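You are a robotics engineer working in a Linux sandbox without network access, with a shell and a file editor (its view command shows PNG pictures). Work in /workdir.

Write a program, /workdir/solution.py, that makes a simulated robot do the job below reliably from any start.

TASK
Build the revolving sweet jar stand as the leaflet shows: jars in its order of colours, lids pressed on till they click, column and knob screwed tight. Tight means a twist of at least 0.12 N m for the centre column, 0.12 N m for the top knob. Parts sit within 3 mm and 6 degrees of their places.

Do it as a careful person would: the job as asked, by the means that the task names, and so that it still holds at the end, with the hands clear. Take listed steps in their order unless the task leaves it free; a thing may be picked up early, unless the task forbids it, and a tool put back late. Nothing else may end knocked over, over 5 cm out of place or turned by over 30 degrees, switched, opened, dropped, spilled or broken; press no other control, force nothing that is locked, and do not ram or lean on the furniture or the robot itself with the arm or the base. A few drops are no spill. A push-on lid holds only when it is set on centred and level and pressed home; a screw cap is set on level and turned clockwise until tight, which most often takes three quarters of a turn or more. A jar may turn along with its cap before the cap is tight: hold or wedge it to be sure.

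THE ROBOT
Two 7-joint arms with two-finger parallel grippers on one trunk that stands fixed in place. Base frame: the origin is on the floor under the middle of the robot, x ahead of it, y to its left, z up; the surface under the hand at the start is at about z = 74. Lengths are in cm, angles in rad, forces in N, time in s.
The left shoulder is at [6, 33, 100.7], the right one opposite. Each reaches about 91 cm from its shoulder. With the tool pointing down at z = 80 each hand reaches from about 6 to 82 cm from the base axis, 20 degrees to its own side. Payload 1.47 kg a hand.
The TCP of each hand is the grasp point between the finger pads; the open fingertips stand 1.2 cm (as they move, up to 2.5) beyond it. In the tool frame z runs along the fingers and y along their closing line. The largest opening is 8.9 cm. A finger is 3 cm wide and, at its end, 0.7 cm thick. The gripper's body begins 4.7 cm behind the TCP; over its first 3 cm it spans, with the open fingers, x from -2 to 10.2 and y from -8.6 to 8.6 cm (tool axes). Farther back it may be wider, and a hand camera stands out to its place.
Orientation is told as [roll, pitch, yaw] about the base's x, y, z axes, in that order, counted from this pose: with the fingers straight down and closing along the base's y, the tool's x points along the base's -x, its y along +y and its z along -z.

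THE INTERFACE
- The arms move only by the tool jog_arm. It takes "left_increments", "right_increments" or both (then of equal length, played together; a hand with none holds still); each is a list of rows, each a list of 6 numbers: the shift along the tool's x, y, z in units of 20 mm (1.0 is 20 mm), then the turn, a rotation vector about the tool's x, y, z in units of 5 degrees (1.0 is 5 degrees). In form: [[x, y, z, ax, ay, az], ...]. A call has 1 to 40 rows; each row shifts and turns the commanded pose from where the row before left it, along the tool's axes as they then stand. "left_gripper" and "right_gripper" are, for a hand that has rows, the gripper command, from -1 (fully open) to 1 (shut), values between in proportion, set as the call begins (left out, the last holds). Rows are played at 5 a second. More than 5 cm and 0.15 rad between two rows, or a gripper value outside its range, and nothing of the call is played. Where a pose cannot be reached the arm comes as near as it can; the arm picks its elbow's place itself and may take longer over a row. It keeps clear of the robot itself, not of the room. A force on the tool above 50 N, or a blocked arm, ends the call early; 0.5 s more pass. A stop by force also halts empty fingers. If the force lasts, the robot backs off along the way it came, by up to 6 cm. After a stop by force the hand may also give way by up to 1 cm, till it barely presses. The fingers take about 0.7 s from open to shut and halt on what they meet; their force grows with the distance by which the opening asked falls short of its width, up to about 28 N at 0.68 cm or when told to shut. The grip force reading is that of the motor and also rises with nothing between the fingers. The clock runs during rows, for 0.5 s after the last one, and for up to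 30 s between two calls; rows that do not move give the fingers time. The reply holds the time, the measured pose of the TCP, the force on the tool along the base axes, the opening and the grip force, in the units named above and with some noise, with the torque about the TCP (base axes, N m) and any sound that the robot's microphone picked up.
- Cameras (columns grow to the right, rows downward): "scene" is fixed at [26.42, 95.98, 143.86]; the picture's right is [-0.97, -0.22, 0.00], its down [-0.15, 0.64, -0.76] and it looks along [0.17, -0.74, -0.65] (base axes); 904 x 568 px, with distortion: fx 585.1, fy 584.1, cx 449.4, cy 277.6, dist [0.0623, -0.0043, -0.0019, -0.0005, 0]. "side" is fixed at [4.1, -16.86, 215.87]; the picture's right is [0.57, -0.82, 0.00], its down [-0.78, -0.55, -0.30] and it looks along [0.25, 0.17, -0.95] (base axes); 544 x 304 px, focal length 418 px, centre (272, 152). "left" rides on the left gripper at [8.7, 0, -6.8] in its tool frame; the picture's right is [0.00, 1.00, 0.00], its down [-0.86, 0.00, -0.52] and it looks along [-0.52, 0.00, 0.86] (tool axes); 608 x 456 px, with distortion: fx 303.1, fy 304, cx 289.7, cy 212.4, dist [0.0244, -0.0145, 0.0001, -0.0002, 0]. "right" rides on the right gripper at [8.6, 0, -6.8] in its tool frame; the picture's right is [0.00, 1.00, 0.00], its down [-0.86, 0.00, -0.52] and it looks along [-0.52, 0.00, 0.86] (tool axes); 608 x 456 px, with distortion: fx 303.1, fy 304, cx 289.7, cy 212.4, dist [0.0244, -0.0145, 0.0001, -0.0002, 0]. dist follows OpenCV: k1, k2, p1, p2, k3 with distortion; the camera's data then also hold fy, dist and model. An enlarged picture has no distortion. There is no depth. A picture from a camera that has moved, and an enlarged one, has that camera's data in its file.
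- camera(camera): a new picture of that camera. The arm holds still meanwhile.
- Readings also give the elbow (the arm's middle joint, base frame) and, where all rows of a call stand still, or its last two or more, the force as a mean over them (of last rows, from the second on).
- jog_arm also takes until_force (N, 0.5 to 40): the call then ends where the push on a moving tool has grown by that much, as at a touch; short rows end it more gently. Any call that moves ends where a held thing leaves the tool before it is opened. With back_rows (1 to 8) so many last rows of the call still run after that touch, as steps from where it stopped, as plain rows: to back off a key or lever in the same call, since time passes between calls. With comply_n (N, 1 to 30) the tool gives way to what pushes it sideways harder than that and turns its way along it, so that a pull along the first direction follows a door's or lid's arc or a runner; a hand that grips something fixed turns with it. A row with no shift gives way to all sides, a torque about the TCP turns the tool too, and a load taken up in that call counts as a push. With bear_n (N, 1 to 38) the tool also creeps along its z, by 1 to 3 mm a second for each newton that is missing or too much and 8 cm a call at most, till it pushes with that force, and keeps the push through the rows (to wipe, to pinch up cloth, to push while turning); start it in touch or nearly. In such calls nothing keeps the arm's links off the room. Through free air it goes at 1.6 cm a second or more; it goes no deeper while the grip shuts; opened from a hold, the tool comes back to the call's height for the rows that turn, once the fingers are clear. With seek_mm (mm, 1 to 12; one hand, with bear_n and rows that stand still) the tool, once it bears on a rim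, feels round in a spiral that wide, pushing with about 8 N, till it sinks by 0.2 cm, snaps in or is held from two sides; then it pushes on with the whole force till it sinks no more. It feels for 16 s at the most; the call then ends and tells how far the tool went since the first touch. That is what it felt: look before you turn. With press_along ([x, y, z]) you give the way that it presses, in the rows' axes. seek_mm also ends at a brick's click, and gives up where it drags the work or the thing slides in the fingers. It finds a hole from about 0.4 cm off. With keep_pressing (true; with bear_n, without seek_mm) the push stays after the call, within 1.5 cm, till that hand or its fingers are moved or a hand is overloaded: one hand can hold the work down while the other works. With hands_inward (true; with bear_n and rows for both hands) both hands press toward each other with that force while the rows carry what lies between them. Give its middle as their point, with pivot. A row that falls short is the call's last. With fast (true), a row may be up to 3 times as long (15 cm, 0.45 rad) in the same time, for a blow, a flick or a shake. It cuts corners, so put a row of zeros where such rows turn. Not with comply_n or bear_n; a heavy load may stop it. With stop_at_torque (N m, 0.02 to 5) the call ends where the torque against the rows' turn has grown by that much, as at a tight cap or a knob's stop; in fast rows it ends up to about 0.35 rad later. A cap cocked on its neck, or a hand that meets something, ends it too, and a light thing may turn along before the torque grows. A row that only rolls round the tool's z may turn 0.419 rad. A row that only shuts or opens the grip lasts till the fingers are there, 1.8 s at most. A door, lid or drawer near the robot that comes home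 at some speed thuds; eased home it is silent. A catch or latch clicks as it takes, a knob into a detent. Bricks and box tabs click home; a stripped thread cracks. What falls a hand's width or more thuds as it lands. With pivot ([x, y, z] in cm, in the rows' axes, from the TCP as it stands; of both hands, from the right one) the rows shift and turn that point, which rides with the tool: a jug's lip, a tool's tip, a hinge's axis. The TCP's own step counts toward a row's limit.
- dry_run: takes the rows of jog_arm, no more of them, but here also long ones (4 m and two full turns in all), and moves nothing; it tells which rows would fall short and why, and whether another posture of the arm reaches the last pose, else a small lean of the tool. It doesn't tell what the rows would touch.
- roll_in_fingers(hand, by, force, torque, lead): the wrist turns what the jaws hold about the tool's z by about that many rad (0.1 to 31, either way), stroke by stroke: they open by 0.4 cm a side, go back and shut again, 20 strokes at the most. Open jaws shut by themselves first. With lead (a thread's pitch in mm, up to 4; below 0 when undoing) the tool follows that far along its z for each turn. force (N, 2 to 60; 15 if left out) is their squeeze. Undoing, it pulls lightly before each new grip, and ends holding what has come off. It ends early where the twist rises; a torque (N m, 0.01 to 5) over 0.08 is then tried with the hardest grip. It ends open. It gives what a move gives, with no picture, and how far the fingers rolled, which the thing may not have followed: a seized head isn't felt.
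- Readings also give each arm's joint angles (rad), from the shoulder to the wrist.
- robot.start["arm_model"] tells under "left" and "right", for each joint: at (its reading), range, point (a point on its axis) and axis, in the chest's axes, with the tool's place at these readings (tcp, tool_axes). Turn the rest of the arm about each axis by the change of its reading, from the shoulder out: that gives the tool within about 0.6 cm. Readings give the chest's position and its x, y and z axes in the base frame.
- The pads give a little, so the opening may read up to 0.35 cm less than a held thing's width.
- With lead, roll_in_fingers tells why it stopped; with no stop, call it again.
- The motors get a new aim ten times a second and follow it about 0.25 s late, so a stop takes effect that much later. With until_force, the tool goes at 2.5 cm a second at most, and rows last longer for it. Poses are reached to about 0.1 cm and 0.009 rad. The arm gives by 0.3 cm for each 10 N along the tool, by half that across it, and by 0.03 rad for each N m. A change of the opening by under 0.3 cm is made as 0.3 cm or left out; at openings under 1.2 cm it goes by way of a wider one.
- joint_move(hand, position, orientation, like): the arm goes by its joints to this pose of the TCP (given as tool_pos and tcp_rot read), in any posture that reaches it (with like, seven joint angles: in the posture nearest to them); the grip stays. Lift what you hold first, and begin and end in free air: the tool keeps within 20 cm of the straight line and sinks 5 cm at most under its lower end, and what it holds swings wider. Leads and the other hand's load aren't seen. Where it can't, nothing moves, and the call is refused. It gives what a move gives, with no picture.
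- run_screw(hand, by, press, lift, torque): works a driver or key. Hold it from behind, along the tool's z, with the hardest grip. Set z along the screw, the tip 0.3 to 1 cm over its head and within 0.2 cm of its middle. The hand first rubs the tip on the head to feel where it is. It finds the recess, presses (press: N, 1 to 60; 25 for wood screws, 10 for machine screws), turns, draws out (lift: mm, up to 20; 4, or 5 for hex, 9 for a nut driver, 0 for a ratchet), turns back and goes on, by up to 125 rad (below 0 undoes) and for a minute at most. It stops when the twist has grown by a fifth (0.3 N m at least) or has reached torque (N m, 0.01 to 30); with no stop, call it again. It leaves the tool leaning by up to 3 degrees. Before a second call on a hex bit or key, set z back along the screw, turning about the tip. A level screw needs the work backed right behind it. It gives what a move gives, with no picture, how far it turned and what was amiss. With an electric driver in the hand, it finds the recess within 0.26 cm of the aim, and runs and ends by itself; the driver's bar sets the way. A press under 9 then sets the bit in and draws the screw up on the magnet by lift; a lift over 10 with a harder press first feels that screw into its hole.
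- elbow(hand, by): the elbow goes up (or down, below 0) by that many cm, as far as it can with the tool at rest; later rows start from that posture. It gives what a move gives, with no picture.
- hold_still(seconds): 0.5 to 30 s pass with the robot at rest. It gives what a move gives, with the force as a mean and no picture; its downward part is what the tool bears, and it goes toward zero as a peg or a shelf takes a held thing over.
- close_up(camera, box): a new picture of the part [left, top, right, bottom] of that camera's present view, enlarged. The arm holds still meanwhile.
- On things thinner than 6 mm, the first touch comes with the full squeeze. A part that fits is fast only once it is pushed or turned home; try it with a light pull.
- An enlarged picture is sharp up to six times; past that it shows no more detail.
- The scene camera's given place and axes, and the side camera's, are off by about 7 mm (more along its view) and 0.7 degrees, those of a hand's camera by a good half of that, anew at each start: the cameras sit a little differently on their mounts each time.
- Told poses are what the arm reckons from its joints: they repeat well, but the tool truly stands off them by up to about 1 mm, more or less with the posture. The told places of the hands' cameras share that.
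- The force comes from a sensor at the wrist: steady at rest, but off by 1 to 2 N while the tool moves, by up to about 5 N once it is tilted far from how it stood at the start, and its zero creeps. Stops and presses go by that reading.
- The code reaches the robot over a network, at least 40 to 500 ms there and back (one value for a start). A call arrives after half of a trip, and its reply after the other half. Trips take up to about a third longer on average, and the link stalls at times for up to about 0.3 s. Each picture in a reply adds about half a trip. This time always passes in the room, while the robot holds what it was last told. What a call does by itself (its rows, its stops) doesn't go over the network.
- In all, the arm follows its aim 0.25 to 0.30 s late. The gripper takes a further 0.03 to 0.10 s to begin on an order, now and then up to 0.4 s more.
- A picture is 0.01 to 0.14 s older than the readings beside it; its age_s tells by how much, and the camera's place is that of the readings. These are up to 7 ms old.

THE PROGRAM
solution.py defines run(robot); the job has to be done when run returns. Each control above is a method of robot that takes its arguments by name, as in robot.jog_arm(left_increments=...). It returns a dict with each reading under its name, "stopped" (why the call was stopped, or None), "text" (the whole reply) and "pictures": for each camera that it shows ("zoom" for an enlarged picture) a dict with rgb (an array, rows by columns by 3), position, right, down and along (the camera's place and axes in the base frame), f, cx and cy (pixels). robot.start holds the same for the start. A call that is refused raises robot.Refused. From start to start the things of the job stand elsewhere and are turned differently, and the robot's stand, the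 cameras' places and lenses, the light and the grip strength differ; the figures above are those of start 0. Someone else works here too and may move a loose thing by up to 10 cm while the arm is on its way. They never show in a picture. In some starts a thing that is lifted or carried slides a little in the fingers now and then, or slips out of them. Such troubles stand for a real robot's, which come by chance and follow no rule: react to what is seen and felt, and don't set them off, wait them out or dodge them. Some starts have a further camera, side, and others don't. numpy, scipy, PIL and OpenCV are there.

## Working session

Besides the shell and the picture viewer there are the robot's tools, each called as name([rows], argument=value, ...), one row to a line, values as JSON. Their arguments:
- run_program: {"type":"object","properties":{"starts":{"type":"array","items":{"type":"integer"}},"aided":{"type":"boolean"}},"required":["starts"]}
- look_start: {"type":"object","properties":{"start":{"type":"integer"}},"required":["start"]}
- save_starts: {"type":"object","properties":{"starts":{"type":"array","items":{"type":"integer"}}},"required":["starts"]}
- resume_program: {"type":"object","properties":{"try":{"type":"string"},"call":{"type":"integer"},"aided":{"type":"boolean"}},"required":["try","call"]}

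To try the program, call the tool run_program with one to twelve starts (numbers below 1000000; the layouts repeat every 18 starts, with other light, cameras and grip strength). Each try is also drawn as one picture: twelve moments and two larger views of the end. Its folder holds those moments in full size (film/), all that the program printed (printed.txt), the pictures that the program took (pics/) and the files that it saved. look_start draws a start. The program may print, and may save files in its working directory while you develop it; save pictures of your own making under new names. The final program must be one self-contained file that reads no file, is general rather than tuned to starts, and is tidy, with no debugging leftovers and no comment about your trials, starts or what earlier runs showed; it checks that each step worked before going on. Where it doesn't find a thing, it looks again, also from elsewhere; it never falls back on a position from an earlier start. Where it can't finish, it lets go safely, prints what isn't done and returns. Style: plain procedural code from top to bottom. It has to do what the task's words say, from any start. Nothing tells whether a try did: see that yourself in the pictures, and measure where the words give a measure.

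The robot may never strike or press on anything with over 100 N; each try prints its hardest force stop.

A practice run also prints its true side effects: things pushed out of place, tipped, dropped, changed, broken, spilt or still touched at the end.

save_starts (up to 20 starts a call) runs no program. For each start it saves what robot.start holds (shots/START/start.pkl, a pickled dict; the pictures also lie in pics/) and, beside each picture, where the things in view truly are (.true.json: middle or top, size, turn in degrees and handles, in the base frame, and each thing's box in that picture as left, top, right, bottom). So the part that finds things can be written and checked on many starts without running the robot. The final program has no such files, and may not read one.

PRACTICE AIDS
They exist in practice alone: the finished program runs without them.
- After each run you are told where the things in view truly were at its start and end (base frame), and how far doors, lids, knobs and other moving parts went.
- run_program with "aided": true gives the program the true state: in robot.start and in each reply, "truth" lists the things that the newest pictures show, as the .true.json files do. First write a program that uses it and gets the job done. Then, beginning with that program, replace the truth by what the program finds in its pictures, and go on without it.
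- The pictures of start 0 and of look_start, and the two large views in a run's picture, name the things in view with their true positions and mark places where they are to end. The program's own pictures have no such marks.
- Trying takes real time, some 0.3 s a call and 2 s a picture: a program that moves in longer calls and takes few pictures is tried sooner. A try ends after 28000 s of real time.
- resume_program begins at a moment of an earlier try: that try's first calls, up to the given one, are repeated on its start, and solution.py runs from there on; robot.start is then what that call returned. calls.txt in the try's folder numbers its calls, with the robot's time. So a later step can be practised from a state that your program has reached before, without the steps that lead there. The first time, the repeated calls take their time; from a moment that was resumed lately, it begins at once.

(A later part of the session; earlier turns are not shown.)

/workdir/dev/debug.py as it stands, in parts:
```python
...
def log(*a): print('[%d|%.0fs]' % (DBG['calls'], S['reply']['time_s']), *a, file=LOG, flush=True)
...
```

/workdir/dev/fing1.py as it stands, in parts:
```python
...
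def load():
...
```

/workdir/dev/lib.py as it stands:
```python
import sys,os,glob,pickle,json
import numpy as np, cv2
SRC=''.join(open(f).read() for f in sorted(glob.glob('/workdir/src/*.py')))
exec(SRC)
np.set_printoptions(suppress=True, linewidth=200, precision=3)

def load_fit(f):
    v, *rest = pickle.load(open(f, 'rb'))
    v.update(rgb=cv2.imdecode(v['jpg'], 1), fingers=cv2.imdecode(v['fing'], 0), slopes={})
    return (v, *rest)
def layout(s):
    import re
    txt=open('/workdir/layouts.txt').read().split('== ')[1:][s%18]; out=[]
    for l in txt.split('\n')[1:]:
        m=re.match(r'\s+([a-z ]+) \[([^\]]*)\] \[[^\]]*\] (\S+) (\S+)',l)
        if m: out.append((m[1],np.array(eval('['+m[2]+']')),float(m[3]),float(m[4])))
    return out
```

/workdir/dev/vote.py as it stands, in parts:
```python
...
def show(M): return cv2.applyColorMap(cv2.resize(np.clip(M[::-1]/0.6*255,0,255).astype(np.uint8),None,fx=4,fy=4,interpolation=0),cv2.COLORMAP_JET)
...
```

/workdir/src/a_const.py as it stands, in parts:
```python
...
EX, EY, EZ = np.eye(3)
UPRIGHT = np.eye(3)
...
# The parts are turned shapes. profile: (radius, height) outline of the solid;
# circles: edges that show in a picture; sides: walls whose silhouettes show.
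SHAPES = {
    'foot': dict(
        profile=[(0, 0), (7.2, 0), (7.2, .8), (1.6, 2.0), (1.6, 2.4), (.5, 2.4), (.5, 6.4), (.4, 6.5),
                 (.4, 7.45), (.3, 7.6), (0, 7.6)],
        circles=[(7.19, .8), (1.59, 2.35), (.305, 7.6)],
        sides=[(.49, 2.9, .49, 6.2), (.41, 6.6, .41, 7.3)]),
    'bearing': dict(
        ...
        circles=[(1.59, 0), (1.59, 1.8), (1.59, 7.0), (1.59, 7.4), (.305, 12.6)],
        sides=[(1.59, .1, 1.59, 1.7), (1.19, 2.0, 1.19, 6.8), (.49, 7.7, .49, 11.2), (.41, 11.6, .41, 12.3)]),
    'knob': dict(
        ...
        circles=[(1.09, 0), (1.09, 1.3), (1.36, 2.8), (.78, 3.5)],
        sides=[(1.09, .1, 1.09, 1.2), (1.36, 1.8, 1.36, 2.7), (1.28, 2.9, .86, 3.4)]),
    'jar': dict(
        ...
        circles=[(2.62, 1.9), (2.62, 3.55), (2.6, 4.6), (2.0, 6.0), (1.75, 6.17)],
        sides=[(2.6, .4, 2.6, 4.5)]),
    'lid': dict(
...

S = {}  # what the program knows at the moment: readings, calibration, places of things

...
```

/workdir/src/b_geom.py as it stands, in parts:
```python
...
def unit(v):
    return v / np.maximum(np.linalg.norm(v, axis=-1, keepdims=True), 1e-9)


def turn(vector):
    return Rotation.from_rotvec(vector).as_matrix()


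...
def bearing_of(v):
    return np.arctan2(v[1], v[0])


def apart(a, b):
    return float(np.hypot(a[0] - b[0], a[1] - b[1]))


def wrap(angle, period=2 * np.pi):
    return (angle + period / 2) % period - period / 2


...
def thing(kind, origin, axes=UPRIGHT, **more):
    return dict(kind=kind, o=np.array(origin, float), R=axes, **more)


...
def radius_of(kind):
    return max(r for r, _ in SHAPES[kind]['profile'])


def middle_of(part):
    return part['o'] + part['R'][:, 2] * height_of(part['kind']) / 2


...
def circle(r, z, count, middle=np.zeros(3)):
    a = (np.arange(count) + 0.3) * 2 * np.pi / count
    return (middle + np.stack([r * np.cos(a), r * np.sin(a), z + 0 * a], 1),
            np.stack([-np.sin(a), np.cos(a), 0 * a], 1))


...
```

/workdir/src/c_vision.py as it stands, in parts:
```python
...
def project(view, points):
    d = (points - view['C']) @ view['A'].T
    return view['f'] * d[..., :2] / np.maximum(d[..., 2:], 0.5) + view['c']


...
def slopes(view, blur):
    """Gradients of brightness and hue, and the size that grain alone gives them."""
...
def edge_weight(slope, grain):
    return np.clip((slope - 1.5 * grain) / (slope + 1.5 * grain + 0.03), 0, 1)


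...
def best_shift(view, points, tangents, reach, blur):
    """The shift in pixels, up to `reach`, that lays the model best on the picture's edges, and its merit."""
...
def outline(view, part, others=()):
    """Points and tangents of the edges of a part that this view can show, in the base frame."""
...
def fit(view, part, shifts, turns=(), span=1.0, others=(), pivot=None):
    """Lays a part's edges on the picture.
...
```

```bash
cd /workdir
python3 - <<'EOF'
s=open('/workdir/src/a_const.py').read()
s=s.replace("""S = {}  # what""","""# The leaflet's jars, anticlockwise from above.
LOWER_JARS = ['red', 'yellow', 'green', 'purple']
UPPER_JARS = ['orange', 'blue', 'white']

# Name, kind and colour of every part, the most striking ones first.
PARTS = ([('foot', 'foot', 'green'), ('large carrier', 'large carrier', None), ('small carrier', 'small carrier', None)]
         + [(c + ' jar', 'jar', c) for c in LOWER_JARS + UPPER_JARS if c != 'white']
         + [('column', 'column', 'green'), ('knob', 'knob', 'yellow')]
         + [(f'lid {n}', 'lid', None) for n in range(1, 8)]
         + [('white jar', 'jar', 'white'), ('bearing 1', 'bearing', None), ('bearing 2', 'bearing', None)])

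# Hues as (red over green, green over blue) in logarithms, counted from the hue of the table.
HUES = dict(red=(.7, -.2), yellow=(.1, .65), green=(-.6, .15), purple=(.11, -.65), orange=(.45, .4),
            blue=(-.31, -.7), white=(-.1, -.17))
CELL = 0.2  # size of a pixel in a picture that is laid flat on the table

S = {}  # what""")
s=s.replace("""sides=[(.49, 2.9, .49, 6.2), (.41, 6.6, .41, 7.3)]),""","""sides=[(.49, 2.9, .49, 6.2), (.41, 6.6, .41, 7.3)], patch=(7.0, .8, 1.0)),""")
s=s.replace("""(.41, 11.6, .41, 12.3)]),""","""(.41, 11.6, .41, 12.3)],
        patch=(4.0, 3.7, .35)),""")
s=s.replace("""(1.28, 2.9, .86, 3.4)]),""","""(1.28, 2.9, .86, 3.4)], patch=(1.9, 1.8, .6)),""")
s=s.replace("""sides=[(2.6, .4, 2.6, 4.5)]),""","""sides=[(2.6, .4, 2.6, 4.5)], patch=(2.7, 3.3, .9)),""")
s=s.replace("""# circles: edges that show in a picture; sides: walls whose silhouettes show.""","""# circles: edges that show in a picture; sides: walls whose silhouettes show;
# patch: radius, height and filled share of the disc that holds its colour.""")
open('/workdir/src/a_const.py','w').write(s)
s=open('/workdir/src/b_geom.py').read()
s+='''

def upright(part):
    return part['R'][2, 2] > 0.9


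def lying_axes(angle):
    """Axes of a part that lies with its top toward this bearing."""
    return turn(EZ * angle) @ turn(EY * np.pi / 2)


def resting(part, R, spot, height):
    """The part at rest on the table with these axes, the point at `height` on its axis over the spot."""
    origin = np.array([spot[0], spot[1], 0.0]) - R[:, 2] * height
    origin[2] = S['table'] + (0 if R[2, 2] > 0.9 else radius_of(part['kind']) - 0.03)
    return dict(part, o=origin, R=R)


def posts(part):
    """Upright cylinders (x, y, radius, top) that enclose a part."""
    profile = np.array(SHAPES[part['kind']]['profile'], float)
    if upright(part):
        profile = np.array([v for v in profile if not ((profile >= v).all(1) & (profile > v).any(1)).any()])
    else:
        profile = np.vstack([np.linspace(a, b, 4) for a, b in zip(profile, profile[1:])])
    middles = part['o'] + np.outer(profile[:, 1], part['R'][:, 2])
    rim = profile[:, 0] * np.hypot(*part['R'][:2, 2])
    return np.column_stack([middles[:, :2], profile[:, 0], middles[:, 2] + rim])


def overlap(a, b):
    """Whether two parts would take up the same piece of table."""
    pa, pb = posts(a), posts(b)
    return bool((np.linalg.norm(pa[:, None, :2] - pb[:, :2], axis=2) < pa[:, None, 2] + pb[:, 2] - 0.7).any())
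'''
open('/workdir/src/b_geom.py','w').write(s)
EOF
cat > src/c_vision2.py <<'EOF'


# ---------------------------------------------------------------- finding things on the table

def laid_flat(view):
    """The picture as it lies on the table round the camera: spots, tones, hues and where it shows anything."""
    if 'flat' not in view['slopes']:
        steps = np.arange(-44, 44, CELL)
        x, y = np.meshgrid(round(view['C'][0]) + steps, round(view['C'][1]) + steps)
        spots = np.dstack([x, y, 0 * x + S['table']])
        pixels = project(view, spots).astype(np.float32)
        rgb = cv2.remap(view['rgb'], pixels, None, cv2.INTER_LINEAR)
        hidden = cv2.remap(view['fingers'] | (view['rgb'].max(2) == 0), pixels, None, cv2.INTER_NEAREST, borderValue=1)
        shown = cv2.dilate(hidden, disc(0.6)) == 0
        logs = cv2.GaussianBlur(np.log(rgb.astype(np.float32) + 8), (0, 0), 1.0)
        hues = logs[..., :2] - logs[..., 1:]
        arm = S[view['hand']]
        if 'table hue' not in arm:
            arm['table hue'] = commonest_hue(hues[shown & (np.hypot(x - x.mean(), y - y.mean()) < 30)])
        hues -= arm['table hue']
        light = logs.mean(2)
        bare = shown & (np.linalg.norm(hues, axis=2) < 0.09)
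        light -= np.median(light[bare]) if bare.any() else 0
        view['slopes']['flat'] = dict(spots=spots, rgb=rgb, slopes={}, shown=shown, hues=hues, light=light,
                                      bare=bare & (light > -0.7))
    return view['slopes']['flat']


def commonest_hue(hues):
    counts, *edges = np.histogram2d(*hues.T, bins=100, range=[(-1, 1), (-1, 1)])
    peak = np.unravel_index(cv2.GaussianBlur(counts, (0, 0), 1.5).argmax(), counts.shape)
    peak = np.array([edges[0][peak[0]], edges[1][peak[1]]])
    return np.median(hues[np.linalg.norm(hues - peak, axis=1) < 0.08], axis=0)


def disc(radius, hole=-1.0):
    steps = np.arange(-int(radius / CELL), int(radius / CELL) + 1) * CELL
    distance = np.hypot(*np.meshgrid(steps, steps))
    return ((distance <= radius) & (distance > hole)).astype(np.uint8)


def share(mask, kernel):
    return cv2.filter2D(mask.astype(np.float32), -1, kernel / np.float32(kernel.sum()))


def coloured(flat, colour):
    """Where the flat picture has this colour."""
    if colour == 'white':
        return flat['shown'] & (np.linalg.norm(flat['hues'] - HUES[colour], axis=2) < 0.12)
    names = [name for name in HUES if name != 'white']
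    along = flat['hues'] @ unit(np.array([HUES[name] for name in names])).T
    return flat['shown'] & (along.argmax(2) == names.index(colour)) & (along.max(2) > 0.25)


def roundness(flat, radius):
    """For each spot, how much of a circle of this radius round it lies on edges."""
    gx, gy, grain = slopes(flat, 1.2)
    xx, xy, yy = (gx * gx).sum(2), (gx * gy).sum(2), (gy * gy).sum(2)
    weight = edge_weight(np.sqrt(xx + yy), grain) * flat['shown'] / (xx + yy + 1e-9)
    steps = np.arange(-int(radius / CELL) - 3, int(radius / CELL) + 4) * CELL
    x, y = np.meshgrid(steps, steps)
    ring = np.exp(-0.5 * ((np.hypot(x, y) - radius) / (0.7 * CELL)) ** 2)
    angle = 2 * np.arctan2(y, x)
    return (cv2.filter2D(weight * (xx - yy), -1, ring * np.cos(angle) / ring.sum())
            + cv2.filter2D(weight * 2 * xy, -1, ring * np.sin(angle) / ring.sum()))


def likely_spots(view, kind, colour):
    """Spots on the table, as the camera sees them, that look like this part, each with its merit."""
    flat, shape, above = laid_flat(view), SHAPES[kind], view['C'][2] - S['table']
    radius, height = shape['patch'][:2] if colour else shape['circles'][0]
    radius *= above / (above - height)
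    if colour:
        mask = coloured(flat, colour)
        merit = (share(mask, disc(radius)) - share(mask, disc(radius + 2.5, radius + 1))) / shape['patch'][2]
    else:
        merit = 1.5 * roundness(flat, radius)
    around = disc(radius + 2.5, radius + 0.7)
    merit *= share(flat['bare'], around) > np.maximum(0.35 * share(flat['shown'], around), 0.15)
    peaks = (merit > 0.45) & (merit == cv2.dilate(merit, np.ones((15, 15), np.uint8)))
    return sorted(zip(merit[peaks], flat['spots'][peaks]), key=lambda found: -found[0])[:12]


def postures(kind):
    """The ways in which a part may rest."""
    if 'rings' in SHAPES[kind]:
        return [turn(EZ * a) for a in np.arange(12) * np.pi / 6 / SHAPES[kind]['rings'][0]]
    return [UPRIGHT] + [lying_axes(a) for a in np.arange(20) * np.pi / 10 if kind in ('column', 'knob')]


def fit_resting(view, part, span, others=()):
    turns = [0.15 * EZ] if 'rings' in SHAPES[part['kind']] or not upright(part) else []
    return fit(view, part, [EX, EY], turns, span, others)


def recognise(view, part, spot):
    """The part in the posture that fits best where the camera sees it over this spot."""
    shape, guesses = SHAPES[part['kind']], []
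    height = shape['patch'][1] if part['colour'] else shape['circles'][0][1]
    for R in postures(part['kind']):
        guess = resting(part, R, spot, height)
        level = guess['o'][2] + R[2, 2] * height
        guess = resting(part, R, view['C'] + (spot - view['C']) * (level - view['C'][2]) / (spot[2] - view['C'][2]), height)
        points, tangents = outline(view, guess)
        if len(points) >= 15:
            reach = 0.8 * view['f'] / np.linalg.norm(spot - view['C'])
            guesses.append((best_shift(view, points, tangents, reach, 1.2)[1], guess))
    guesses = [guess for _, guess in sorted(guesses, key=lambda g: -g[0])[:3]]
    return max([fit_resting(view, guess, 0.8) for guess in guesses] or [dict(part, score=0.0)], key=lambda p: p['score'])


def spot_missing(views):
    """Looks through these pictures for all parts whose places are not known."""
    things, sightings = S['things'], {}
    for name, kind, colour in PARTS:
        if name in things:
            continue
        if (kind, colour) not in sightings:
            found = []
            for view in views:
                for merit, spot in likely_spots(view, kind, colour):
                    part = recognise(view, thing(kind, spot, name=name, colour=colour), spot)
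                    slant = apart(spot, view['C']) / (view['C'][2] - S['table'])
                    if part['score'] > 0.45:
                        found.append(dict(part, merit=part['score'] + 0.5 * min(merit, 1) - 0.15 * slant))
            sightings[kind, colour] = sorted(found, key=lambda part: -part['merit'])
        wrong = [part for part in S['mistakes'] if part['kind'] == kind]
        for part in sightings[kind, colour]:
            if not any(overlap(part, other) for other in [*things.values(), *wrong]):
                things[name] = dict(part, name=name)
                break


def spot_leaflet(views):
    """Posts that enclose what is paper-white and stands behind the parts, leaning back from the robot."""
    x, y = np.meshgrid(np.arange(40, 105, 1.0), np.arange(-50, 95, 1.0))
    paper, bare = np.zeros(x.shape, bool), np.zeros(x.shape, bool)
    for view in views:
        flat = laid_flat(view)
        cells = ((np.dstack([x, y]) - flat['spots'][0, 0, :2]) / CELL).astype(np.float32)
        white = coloured(flat, 'white') & (flat['light'] > -0.6)
        paper |= cv2.remap(share(white, disc(1.5)), cells, None, cv2.INTER_NEAREST) > 0.5
        bare |= cv2.remap(share(flat['bare'], disc(1.5)), cells, None, cv2.INTER_NEAREST) > 0.6
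    for part in S['things'].values():
        bare |= np.hypot(x - part['o'][0], y - part['o'][1]) < radius_of(part['kind']) + 1.5
    paper = cv2.morphologyEx((paper & ~bare).astype(np.uint8), cv2.MORPH_CLOSE, np.ones((5, 5), np.uint8))
    paper = cv2.morphologyEx(paper, cv2.MORPH_OPEN, np.ones((7, 7), np.uint8))
    depth = np.cumsum(paper, axis=1)
    keep = (paper > 0) & (depth < 22) & (x % 2 == 0) & (y % 2 == 0)
    return np.column_stack([x[keep], y[keep], 0 * x[keep] + 1.4, S['table'] + np.minimum(2.0 * depth[keep], 28)])
EOF
cat > dev/t_survey.py <<'EOF'
exec(open('dev/lib.py').read())
import time
tops=[]
for d in sys.argv[1:]:
    s=int(d.split('start')[1].strip('/'))
    V=pickle.load(open(d+'/survey.pkl','rb'))['views']
    S.clear(); S.update(left={},right={},table=74.0,things={},mistakes=[])
    t=time.time(); spot_missing(V); LF=spot_leaflet(V); t=time.time()-t
    T=layout(s); msg=[]
    key={'foot':'foot','large carrier':'large','small carrier':'small','column':'column','knob':'knob','lid':'lid','bearing':'bearing'}
    for name,kind,colour in PARTS:
        p=S['things'].get(name)
        if not p: msg.append('MISSING '+name); continue
        c=[t_ for t_ in T if (key.get(kind) or colour) in t_[0]]; c=min(c,key=lambda t_:apart(t_[1],middle_of(p))); e=apart(c[1],middle_of(p))
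        ang='' if upright(p) else ' a%.0f'%np.degrees(wrap(bearing_of(p['R'][:,2])-np.radians(c[2]-90)))
        msg.append('%s %.2f/%.2f%s%s'%(name[:3],p['score'],p['merit'],' ERR%.1f'%e if e>.5 and kind!='lid' else '',ang))
    print(s,'%.0fs'%t,len(LF),' | '.join(msg))
    im=np.zeros((600,400,3),np.uint8); best=np.full((600,400),1e9)
    X,Y=np.meshgrid(10+np.arange(400)*.25,100-np.arange(600)*.25)
    for v in V:
        f=laid_flat(v); cells=((np.dstack([X,Y])-f['spots'][0,0,:2])/CELL).astype(np.float32)
        dd=np.hypot(X-v['C'][0],Y-v['C'][1])+1e6*(cv2.remap(f['shown'].astype(np.uint8),cells,None,0)==0); k=dd<best; best[k]=dd[k]; im[k]=cv2.remap(f['rgb'],cells,None,1)[k][:,::-1]
    for p in S['things'].values():
        for x,y,r,_ in posts(p): cv2.circle(im,(int((x-10)*4),int((100-y)*4)),int(r*4),(255,0,0),1)
    for x,y,r,z in LF: cv2.circle(im,(int((x-10)*4),int((100-y)*4)),1,(0,0,255),-1)
    tops.append(im)
while len(tops)%4: tops.append(0*tops[0])
cv2.imwrite('v/s.jpg',np.vstack([np.hstack(tops[i:i+4]) for i in range(0,len(tops),4)]))
EOF
python3 dev/t_survey.py runs/015_start*
```

```text
1 15s 219 foo 0.96/1.42 | lar 0.81/1.28 | sma 0.81/1.24 | red 0.65/1.05 | yel 0.60/0.98 | gre 0.60/1.02 | pur 0.53/0.90 | ora 0.62/0.93 | blu 0.53/0.92 ERR1.0 | col 0.79/1.25 a90 | kno 0.90/1.26 a-2 | lid 0.90/1.37 | lid 0.92/1.34 | lid 0.93/1.34 | lid 0.90/1.30 | lid 0.86/1.27 | lid 0.87/1.26 | lid 0.81/1.25 | whi 0.75/1.18 | bea 0.84/1.31 | bea 0.75/1.16
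2 18s 104 foo 0.94/1.39 | lar 0.85/1.29 | sma 0.91/1.33 | red 0.55/0.97 | yel 0.73/1.07 ERR1.4 | gre 0.55/0.99 | pur 0.62/1.01 | ora 0.59/0.99 | blu 0.60/0.96 | col 0.77/1.16 a90 | kno 0.88/1.31 a2 | lid 1.00/1.47 | lid 0.94/1.39 | lid 0.93/1.37 | lid 0.93/1.36 | lid 0.90/1.34 | lid 0.92/1.33 | lid 0.93/1.28 | whi 0.73/1.11 ERR0.8 | bea 0.92/1.32 | bea 1.00/1.24
3 18s 121 foo 0.94/1.39 | lar 0.82/1.27 | sma 0.89/1.27 | red 0.60/0.99 | yel 0.66/1.07 | gre 0.53/0.95 | pur 0.57/0.97 | ora 0.67/1.05 | blu 0.66/1.12 | col 0.79/1.17 a90 | kno 0.80/1.22 a-1 | lid 1.00/1.46 | lid 0.95/1.39 | lid 0.91/1.36 | lid 0.90/1.33 | lid 0.90/1.30 | lid 0.91/1.30 | lid 0.88/1.28 | whi 0.74/1.17 | bea 0.94/1.32 | bea 0.91/1.31
4 16s 231 foo 0.93/1.39 | lar 0.79/1.27 | sma 0.87/1.30 | red 0.57/1.00 | yel 0.72/1.07 | gre 0.58/0.96 | pur 0.61/1.02 | ora 0.64/1.00 | blu 0.55/0.97 | col 0.83/1.28 a90 | kno 0.94/1.32 a2 | lid 1.00/1.48 | lid 0.95/1.40 | lid 0.89/1.35 | lid 0.88/1.32 | lid 0.89/1.29 | lid 0.89/1.29 | lid 0.87/1.16 | whi 0.84/1.25 | bea 0.94/1.37 | bea 0.87/1.30
5 15s 123 foo 0.92/1.32 | lar 0.84/1.30 | sma 0.90/1.30 | red 0.75/1.03 | yel 0.63/1.06 | gre 0.46/0.92 | pur 0.64/1.03 | ora 0.60/1.02 | blu 0.70/1.07 | col 0.81/1.21 a90 | kno 0.86/1.27 a-1 | lid 0.92/1.39 | lid 0.93/1.38 | lid 0.92/1.37 | lid 0.96/1.37 | lid 0.94/1.34 | lid 0.88/1.33 | lid 0.87/1.30 | whi 0.78/1.19 | bea 0.97/1.33 | bea 0.83/1.22
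6 20s 212 foo 0.96/1.40 | lar 0.79/1.22 | sma 0.85/1.32 | red 0.53/0.95 | yel 0.60/1.00 | gre 0.58/0.97 | MISSING purple jar | ora 0.68/1.03 | blu 0.57/0.99 | col 0.83/1.27 a90 | kno 0.74/1.15 a-5 | lid 0.92/1.37 | lid 0.93/1.35 | lid 0.92/1.35 | lid 0.89/1.29 | lid 0.86/1.27 | lid 0.87/1.27 | lid 0.76/1.21 | whi 0.65/1.09 | bea 1.00/1.41 | bea 0.94/1.36
8 19s 146 foo 0.92/1.38 | lar 0.83/1.23 | sma 0.85/1.29 | red 0.71/1.14 | yel 0.61/1.01 | gre 0.57/0.97 | pur 0.58/0.98 | ora 0.63/1.00 | blu 0.45/0.89 | col 0.87/1.30 a89 | kno 0.79/1.24 a0 | lid 0.94/1.40 | lid 0.93/1.37 | lid 0.97/1.35 | lid 0.89/1.30 | lid 0.88/1.30 | lid 0.89/1.29 | lid 0.85/1.29 | whi 0.73/1.13 ERR1.1 | bea 0.88/1.30 | bea 0.81/1.20
9 16s 160 foo 0.89/1.37 | lar 0.75/1.15 | sma 0.84/1.26 | red 0.47/0.89 | yel 0.69/1.07 | gre 0.49/0.89 | pur 0.60/0.99 | ora 0.64/1.02 | blu 0.60/1.01 | col 0.91/1.30 a90 | kno 0.92/1.06 a2 | lid 0.98/1.45 | lid 0.93/1.35 | lid 0.89/1.30 | lid 0.87/1.29 | lid 0.86/1.28 | lid 0.86/1.28 | lid 0.85/1.24 | whi 0.74/1.14 | bea 1.00/1.27 | bea 0.82/1.22
```

View /workdir/v/s.jpg

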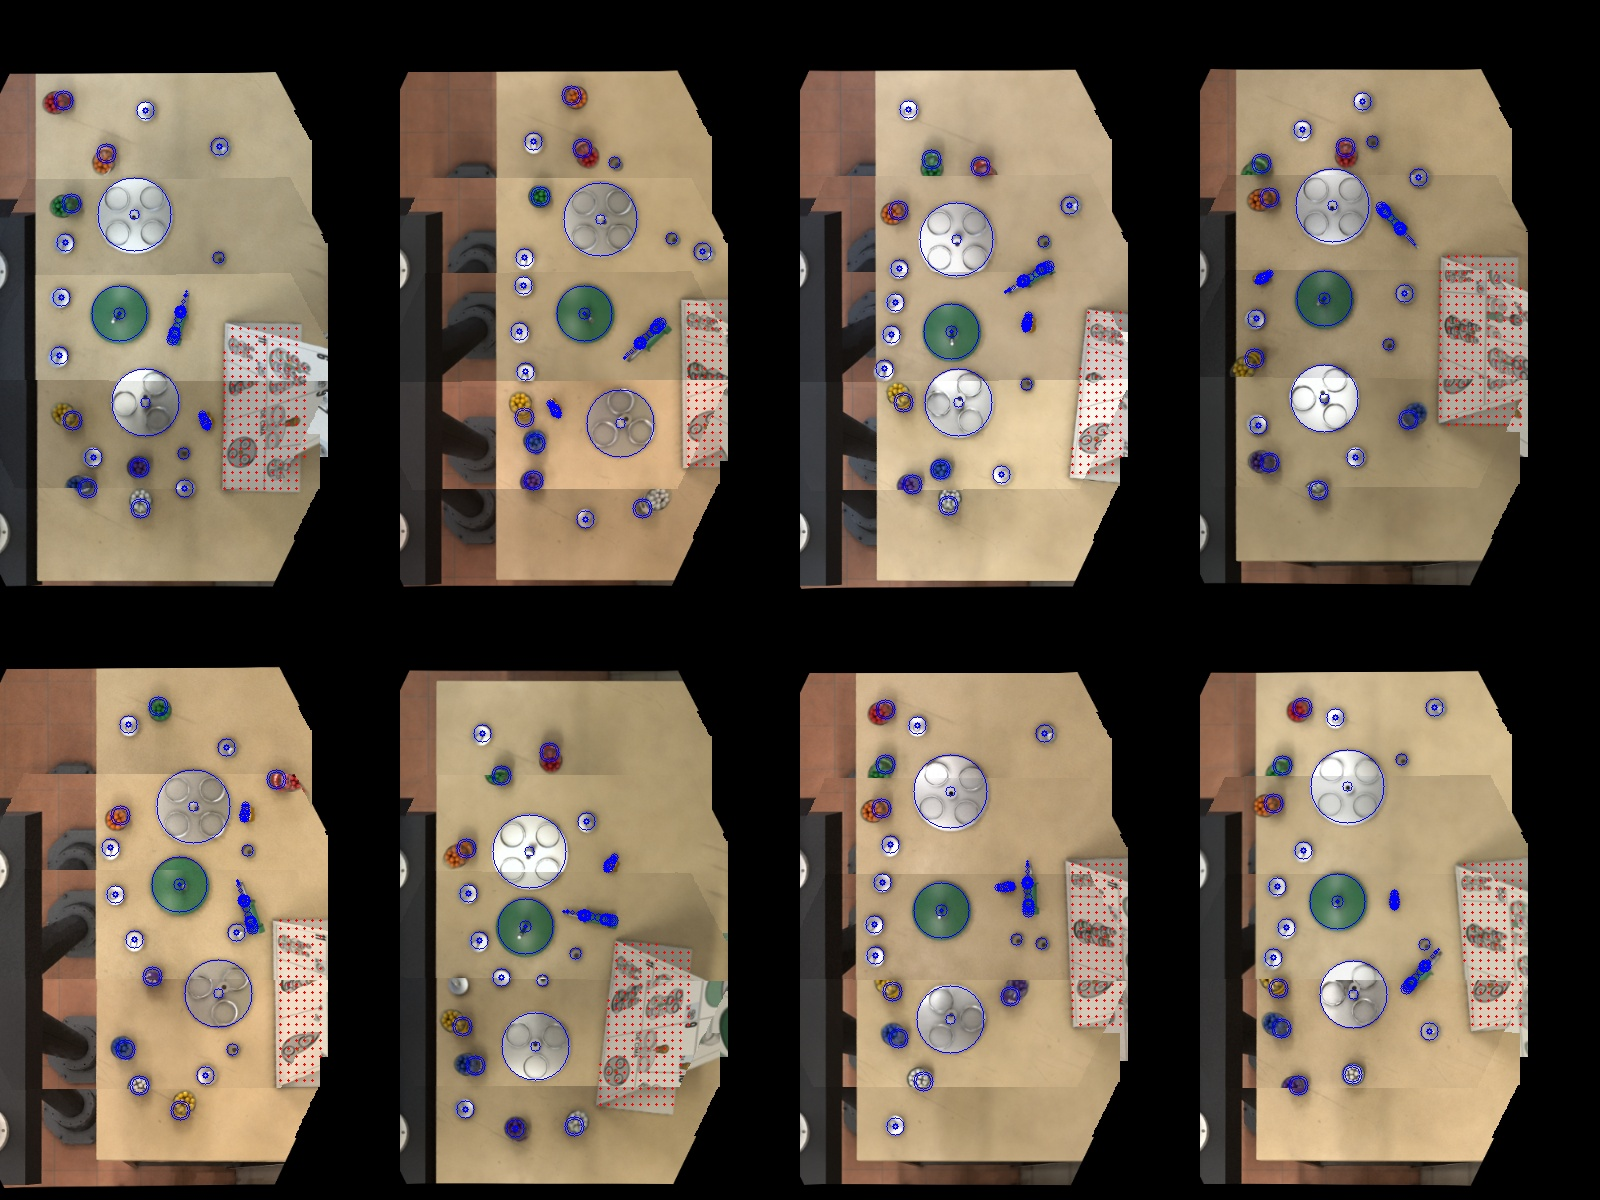

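```bash
cd /workdir && ls . src dev && wc -l src/*.py && cat src/a_const.py src/b_geom.py
```

```text
.:
dev
layouts.txt
pics
runs
shots
solution.py
src
start0
v

dev:
L.npy
ba1.py
ba2.py
base0.py
cal.pkl
colstat.py
d0.npy
debug.py
e1.py
e10.py
e11.py
e2.py
e3.py
e4.py
e5.py
e6.py
e7.py
e8.py
e9.py
ehelp.py
fing1.py
fing2.py
geo1.py
ik0.py
joint.py
lib.py
sheet.py
t_cal.py
t_survey.py
vis0.py
vote.py
warp.py

src:
a_const.py
b_geom.py
c_vision.py
c_vision2.py
d_motion.py
   83 src/a_const.py
  118 src/b_geom.py
  271 src/c_vision.py
  150 src/c_vision2.py
  103 src/d_motion.py
  725 total
"""Builds the revolving sweet jar stand. Lengths in cm, angles in rad, forces in N."""
import cv2
import numpy as np
from scipy.optimize import least_squares
from scipy.spatial.transform import Rotation

EX, EY, EZ = np.eye(3)
UPRIGHT = np.eye(3)
TOOL_DOWN = np.diag([-1.0, 1.0, -1.0])
FULL_GAP = 8.88

# Straight edges of the open +y finger in the tool frame; the other finger is its mirror image.
FINGER_EDGES = [
    ((-1.442, 4.440, 0.70), (-1.444, 4.441, -3.20), 24),
    ((-1.100, 4.433, 1.048), (1.100, 4.430, 1.046), 20),
    ((1.614, 5.125, 0.85), (1.619, 5.125, -0.10), 14),
    ((1.428, 4.750, 1.144), (1.428, 5.100, 1.144), 8),
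    ((0.806, 5.824, -0.50), (0.810, 5.826, -1.30), 12),
]

# The parts are turned shapes. profile: (radius, height) outline of the solid;
# circles: edges that show in a picture; sides: walls whose silhouettes show;
# patch: radius, height and filled share of the disc that holds its colour.
SHAPES = {
    'foot': dict(
        profile=[(0, 0), (7.2, 0), (7.2, .8), (1.6, 2.0), (1.6, 2.4), (.5, 2.4), (.5, 6.4), (.4, 6.5),
                 (.4, 7.45), (.3, 7.6), (0, 7.6)],
        circles=[(7.19, .8), (1.59, 2.35), (.305, 7.6)],
        sides=[(.49, 2.9, .49, 6.2), (.41, 6.6, .41, 7.3)], patch=(7.0, .8, 1.0)),
    'bearing': dict(
        profile=[(.55, 0), (1.5, 0), (1.5, 1), (.68, 1), (.55, .87)],
        circles=[(1.49, 1.0), (.67, 1.0)],
        sides=[]),
    'large carrier': dict(
        profile=[(.55, 0), (9.4, 0), (9.4, .3), (1.3, .3), (1.3, 3), (.55, 3)],
        circles=[(9.38, .3), (1.29, 3.0), (.54, 3.0)],
        sides=[(1.29, .8, 1.29, 2.8)], rings=(4, 6.1)),
    'small carrier': dict(
        profile=[(.55, 0), (8.5, 0), (8.5, .3), (1.3, .3), (1.3, 3), (.55, 3)],
        circles=[(8.48, .3), (1.29, 3.0), (.54, 3.0)],
        sides=[(1.29, .8, 1.29, 2.8)], rings=(3, 5.2)),
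    'column': dict(
        profile=[(0, 0), (1.6, 0), (1.6, 1.8), (1.2, 1.8), (1.2, 7.0), (1.6, 7.0), (1.6, 7.4), (.5, 7.4),
                 (.5, 11.4), (.4, 11.5), (.4, 12.45), (.3, 12.6), (0, 12.6)],
        circles=[(1.59, 0), (1.59, 1.8), (1.59, 7.0), (1.59, 7.4), (.305, 12.6)],
        sides=[(1.59, .1, 1.59, 1.7), (1.19, 2.0, 1.19, 6.8), (.49, 7.7, .49, 11.2), (.41, 11.6, .41, 12.3)],
        patch=(4.0, 3.7, .35)),
    'knob': dict(
        profile=[(0, 0), (1.1, 0), (1.1, 1.3), (1.38, 1.7), (1.38, 2.8), (.8, 3.5), (0, 3.5)],
        circles=[(1.09, 0), (1.09, 1.3), (1.36, 2.8), (.78, 3.5)],
        sides=[(1.09, .1, 1.09, 1.2), (1.36, 1.8, 1.36, 2.7), (1.28, 2.9, .86, 3.4)], patch=(1.9, 1.8, .6)),
    'jar': dict(
        profile=[(0, 0), (2.6, 0), (2.6, 4.6), (2.0, 5.1), (2.0, 6.2), (1.75, 6.2), (1.75, 4.6), (0, 4.6)],
        circles=[(2.62, 1.9), (2.62, 3.55), (2.6, 4.6), (2.0, 6.0), (1.75, 6.17)],
        sides=[(2.6, .4, 2.6, 4.5)], patch=(2.7, 3.3, .9)),
    'lid': dict(
        profile=[(0, 0), (2.35, 0), (2.35, 1.0), (.7, 1.15), (.9, 1.7), (.9, 2.3), (.58, 2.6), (0, 2.6)],
        circles=[(2.33, 1.0), (.89, 2.3), (.58, 2.6)],
        sides=[]),
}
RING_CIRCLES = [(2.9, 1.2), (2.69, 1.0)]

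# The leaflet's jars, anticlockwise from above.
LOWER_JARS = ['red', 'yellow', 'green', 'purple']
UPPER_JARS = ['orange', 'blue', 'white']

# Name, kind and colour of every part, the most striking ones first.
PARTS = ([('foot', 'foot', 'green'), ('large carrier', 'large carrier', None), ('small carrier', 'small carrier', None)]
         + [(c + ' jar', 'jar', c) for c in LOWER_JARS + UPPER_JARS if c != 'white']
         + [('column', 'column', 'green'), ('knob', 'knob', 'yellow')]
         + [(f'lid {n}', 'lid', None) for n in range(1, 8)]
         + [('white jar', 'jar', 'white'), ('bearing 1', 'bearing', None), ('bearing 2', 'bearing', None)])

# Hues as (red over green, green over blue) in logarithms, counted from the hue of the table.
HUES = dict(red=(.7, -.2), yellow=(.1, .65), green=(-.6, .15), purple=(.11, -.65), orange=(.45, .4),
            blue=(-.31, -.7), white=(-.1, -.17))
CELL = 0.2  # size of a pixel in a picture that is laid flat on the table

S = {}  # what the program knows at the moment: readings, calibration, places of things


class Trouble(Exception):
    """A step could not be done."""


# ---------------------------------------------------------------- geometry

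def unit(v):
    return v / np.maximum(np.linalg.norm(v, axis=-1, keepdims=True), 1e-9)


def turn(vector):
    return Rotation.from_rotvec(vector).as_matrix()


def turn_between(Ra, Rb):
    """Rotation vector, in the base frame, that takes Ra to Rb."""
    return Rotation.from_matrix(Rb @ Ra.T).as_rotvec()


def heading(angle):
    return np.array([np.cos(angle), np.sin(angle), 0.0])


def bearing_of(v):
    return np.arctan2(v[1], v[0])


def apart(a, b):
    return float(np.hypot(a[0] - b[0], a[1] - b[1]))


def wrap(angle, period=2 * np.pi):
    return (angle + period / 2) % period - period / 2


def tool_axes(side, lean=0.0, toward=0.0):
    """Fingers down with the camera at the bearing `side`, then leant toward the bearing `toward`."""
    return turn(np.cross(EZ, heading(toward)) * lean) @ turn(EZ * (side + np.pi)) @ TOOL_DOWN


def tip_length(gap):
    """How far the fingertips stand beyond the TCP at this opening."""
    return np.sqrt(5.5 ** 2 - (3.5465 - (FULL_GAP - gap) / 2) ** 2) - 3.0


def thing(kind, origin, axes=UPRIGHT, **more):
    return dict(kind=kind, o=np.array(origin, float), R=axes, **more)


def height_of(kind):
    return max(z for _, z in SHAPES[kind]['profile'])


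def radius_of(kind):
    return max(r for r, _ in SHAPES[kind]['profile'])


def middle_of(part):
    return part['o'] + part['R'][:, 2] * height_of(part['kind']) / 2


def ring_offsets(kind):
    """Middles of a carrier's rings in its own frame, anticlockwise from above."""
    count, radius = SHAPES[kind].get('rings', (0, 0))
    return [radius * heading(2 * np.pi * k / count) for k in range(count)]


def circle(r, z, count, middle=np.zeros(3)):
    a = (np.arange(count) + 0.3) * 2 * np.pi / count
    return (middle + np.stack([r * np.cos(a), r * np.sin(a), z + 0 * a], 1),
            np.stack([-np.sin(a), np.cos(a), 0 * a], 1))


def segment(a, b, count):
    a, b = np.array(a, float), np.array(b, float)
    return np.linspace(a, b, count), np.tile(unit(b - a), (count, 1))


def joined(curves):
    return np.vstack([c[0] for c in curves]), np.vstack([c[1] for c in curves])


def hull_points(part):
    """Points all over a part's surface, in the base frame."""
    points = [circle(r, z, 12)[0] for r, z in SHAPES[part['kind']]['profile']]
    return part['o'] + np.vstack(points) @ part['R'].T


def upright(part):
    return part['R'][2, 2] > 0.9


def lying_axes(angle):
    """Axes of a part that lies with its top toward this bearing."""
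    return turn(EZ * angle) @ turn(EY * np.pi / 2)


def resting(part, R, spot, height):
    """The part at rest on the table with these axes, the point at `height` on its axis over the spot."""
    origin = np.array([spot[0], spot[1], 0.0]) - R[:, 2] * height
    origin[2] = S['table'] + (0 if R[2, 2] > 0.9 else radius_of(part['kind']) - 0.03)
    return dict(part, o=origin, R=R)


def posts(part):
    """Upright cylinders (x, y, radius, top) that enclose a part."""
    profile = np.array(SHAPES[part['kind']]['profile'], float)
    if upright(part):
        profile = np.array([v for v in profile if not ((profile >= v).all(1) & (profile > v).any(1)).any()])
    else:
        profile = np.vstack([np.linspace(a, b, 4) for a, b in zip(profile, profile[1:])])
    middles = part['o'] + np.outer(profile[:, 1], part['R'][:, 2])
    rim = profile[:, 0] * np.hypot(*part['R'][:2, 2])
    return np.column_stack([middles[:, :2], profile[:, 0], middles[:, 2] + rim])


def overlap(a, b):
    """Whether two parts would take up the same piece of table."""
    pa, pb = posts(a), posts(b)
    return bool((np.linalg.norm(pa[:, None, :2] - pb[:, :2], axis=2) < pa[:, None, 2] + pb[:, 2] - 0.7).any())
```

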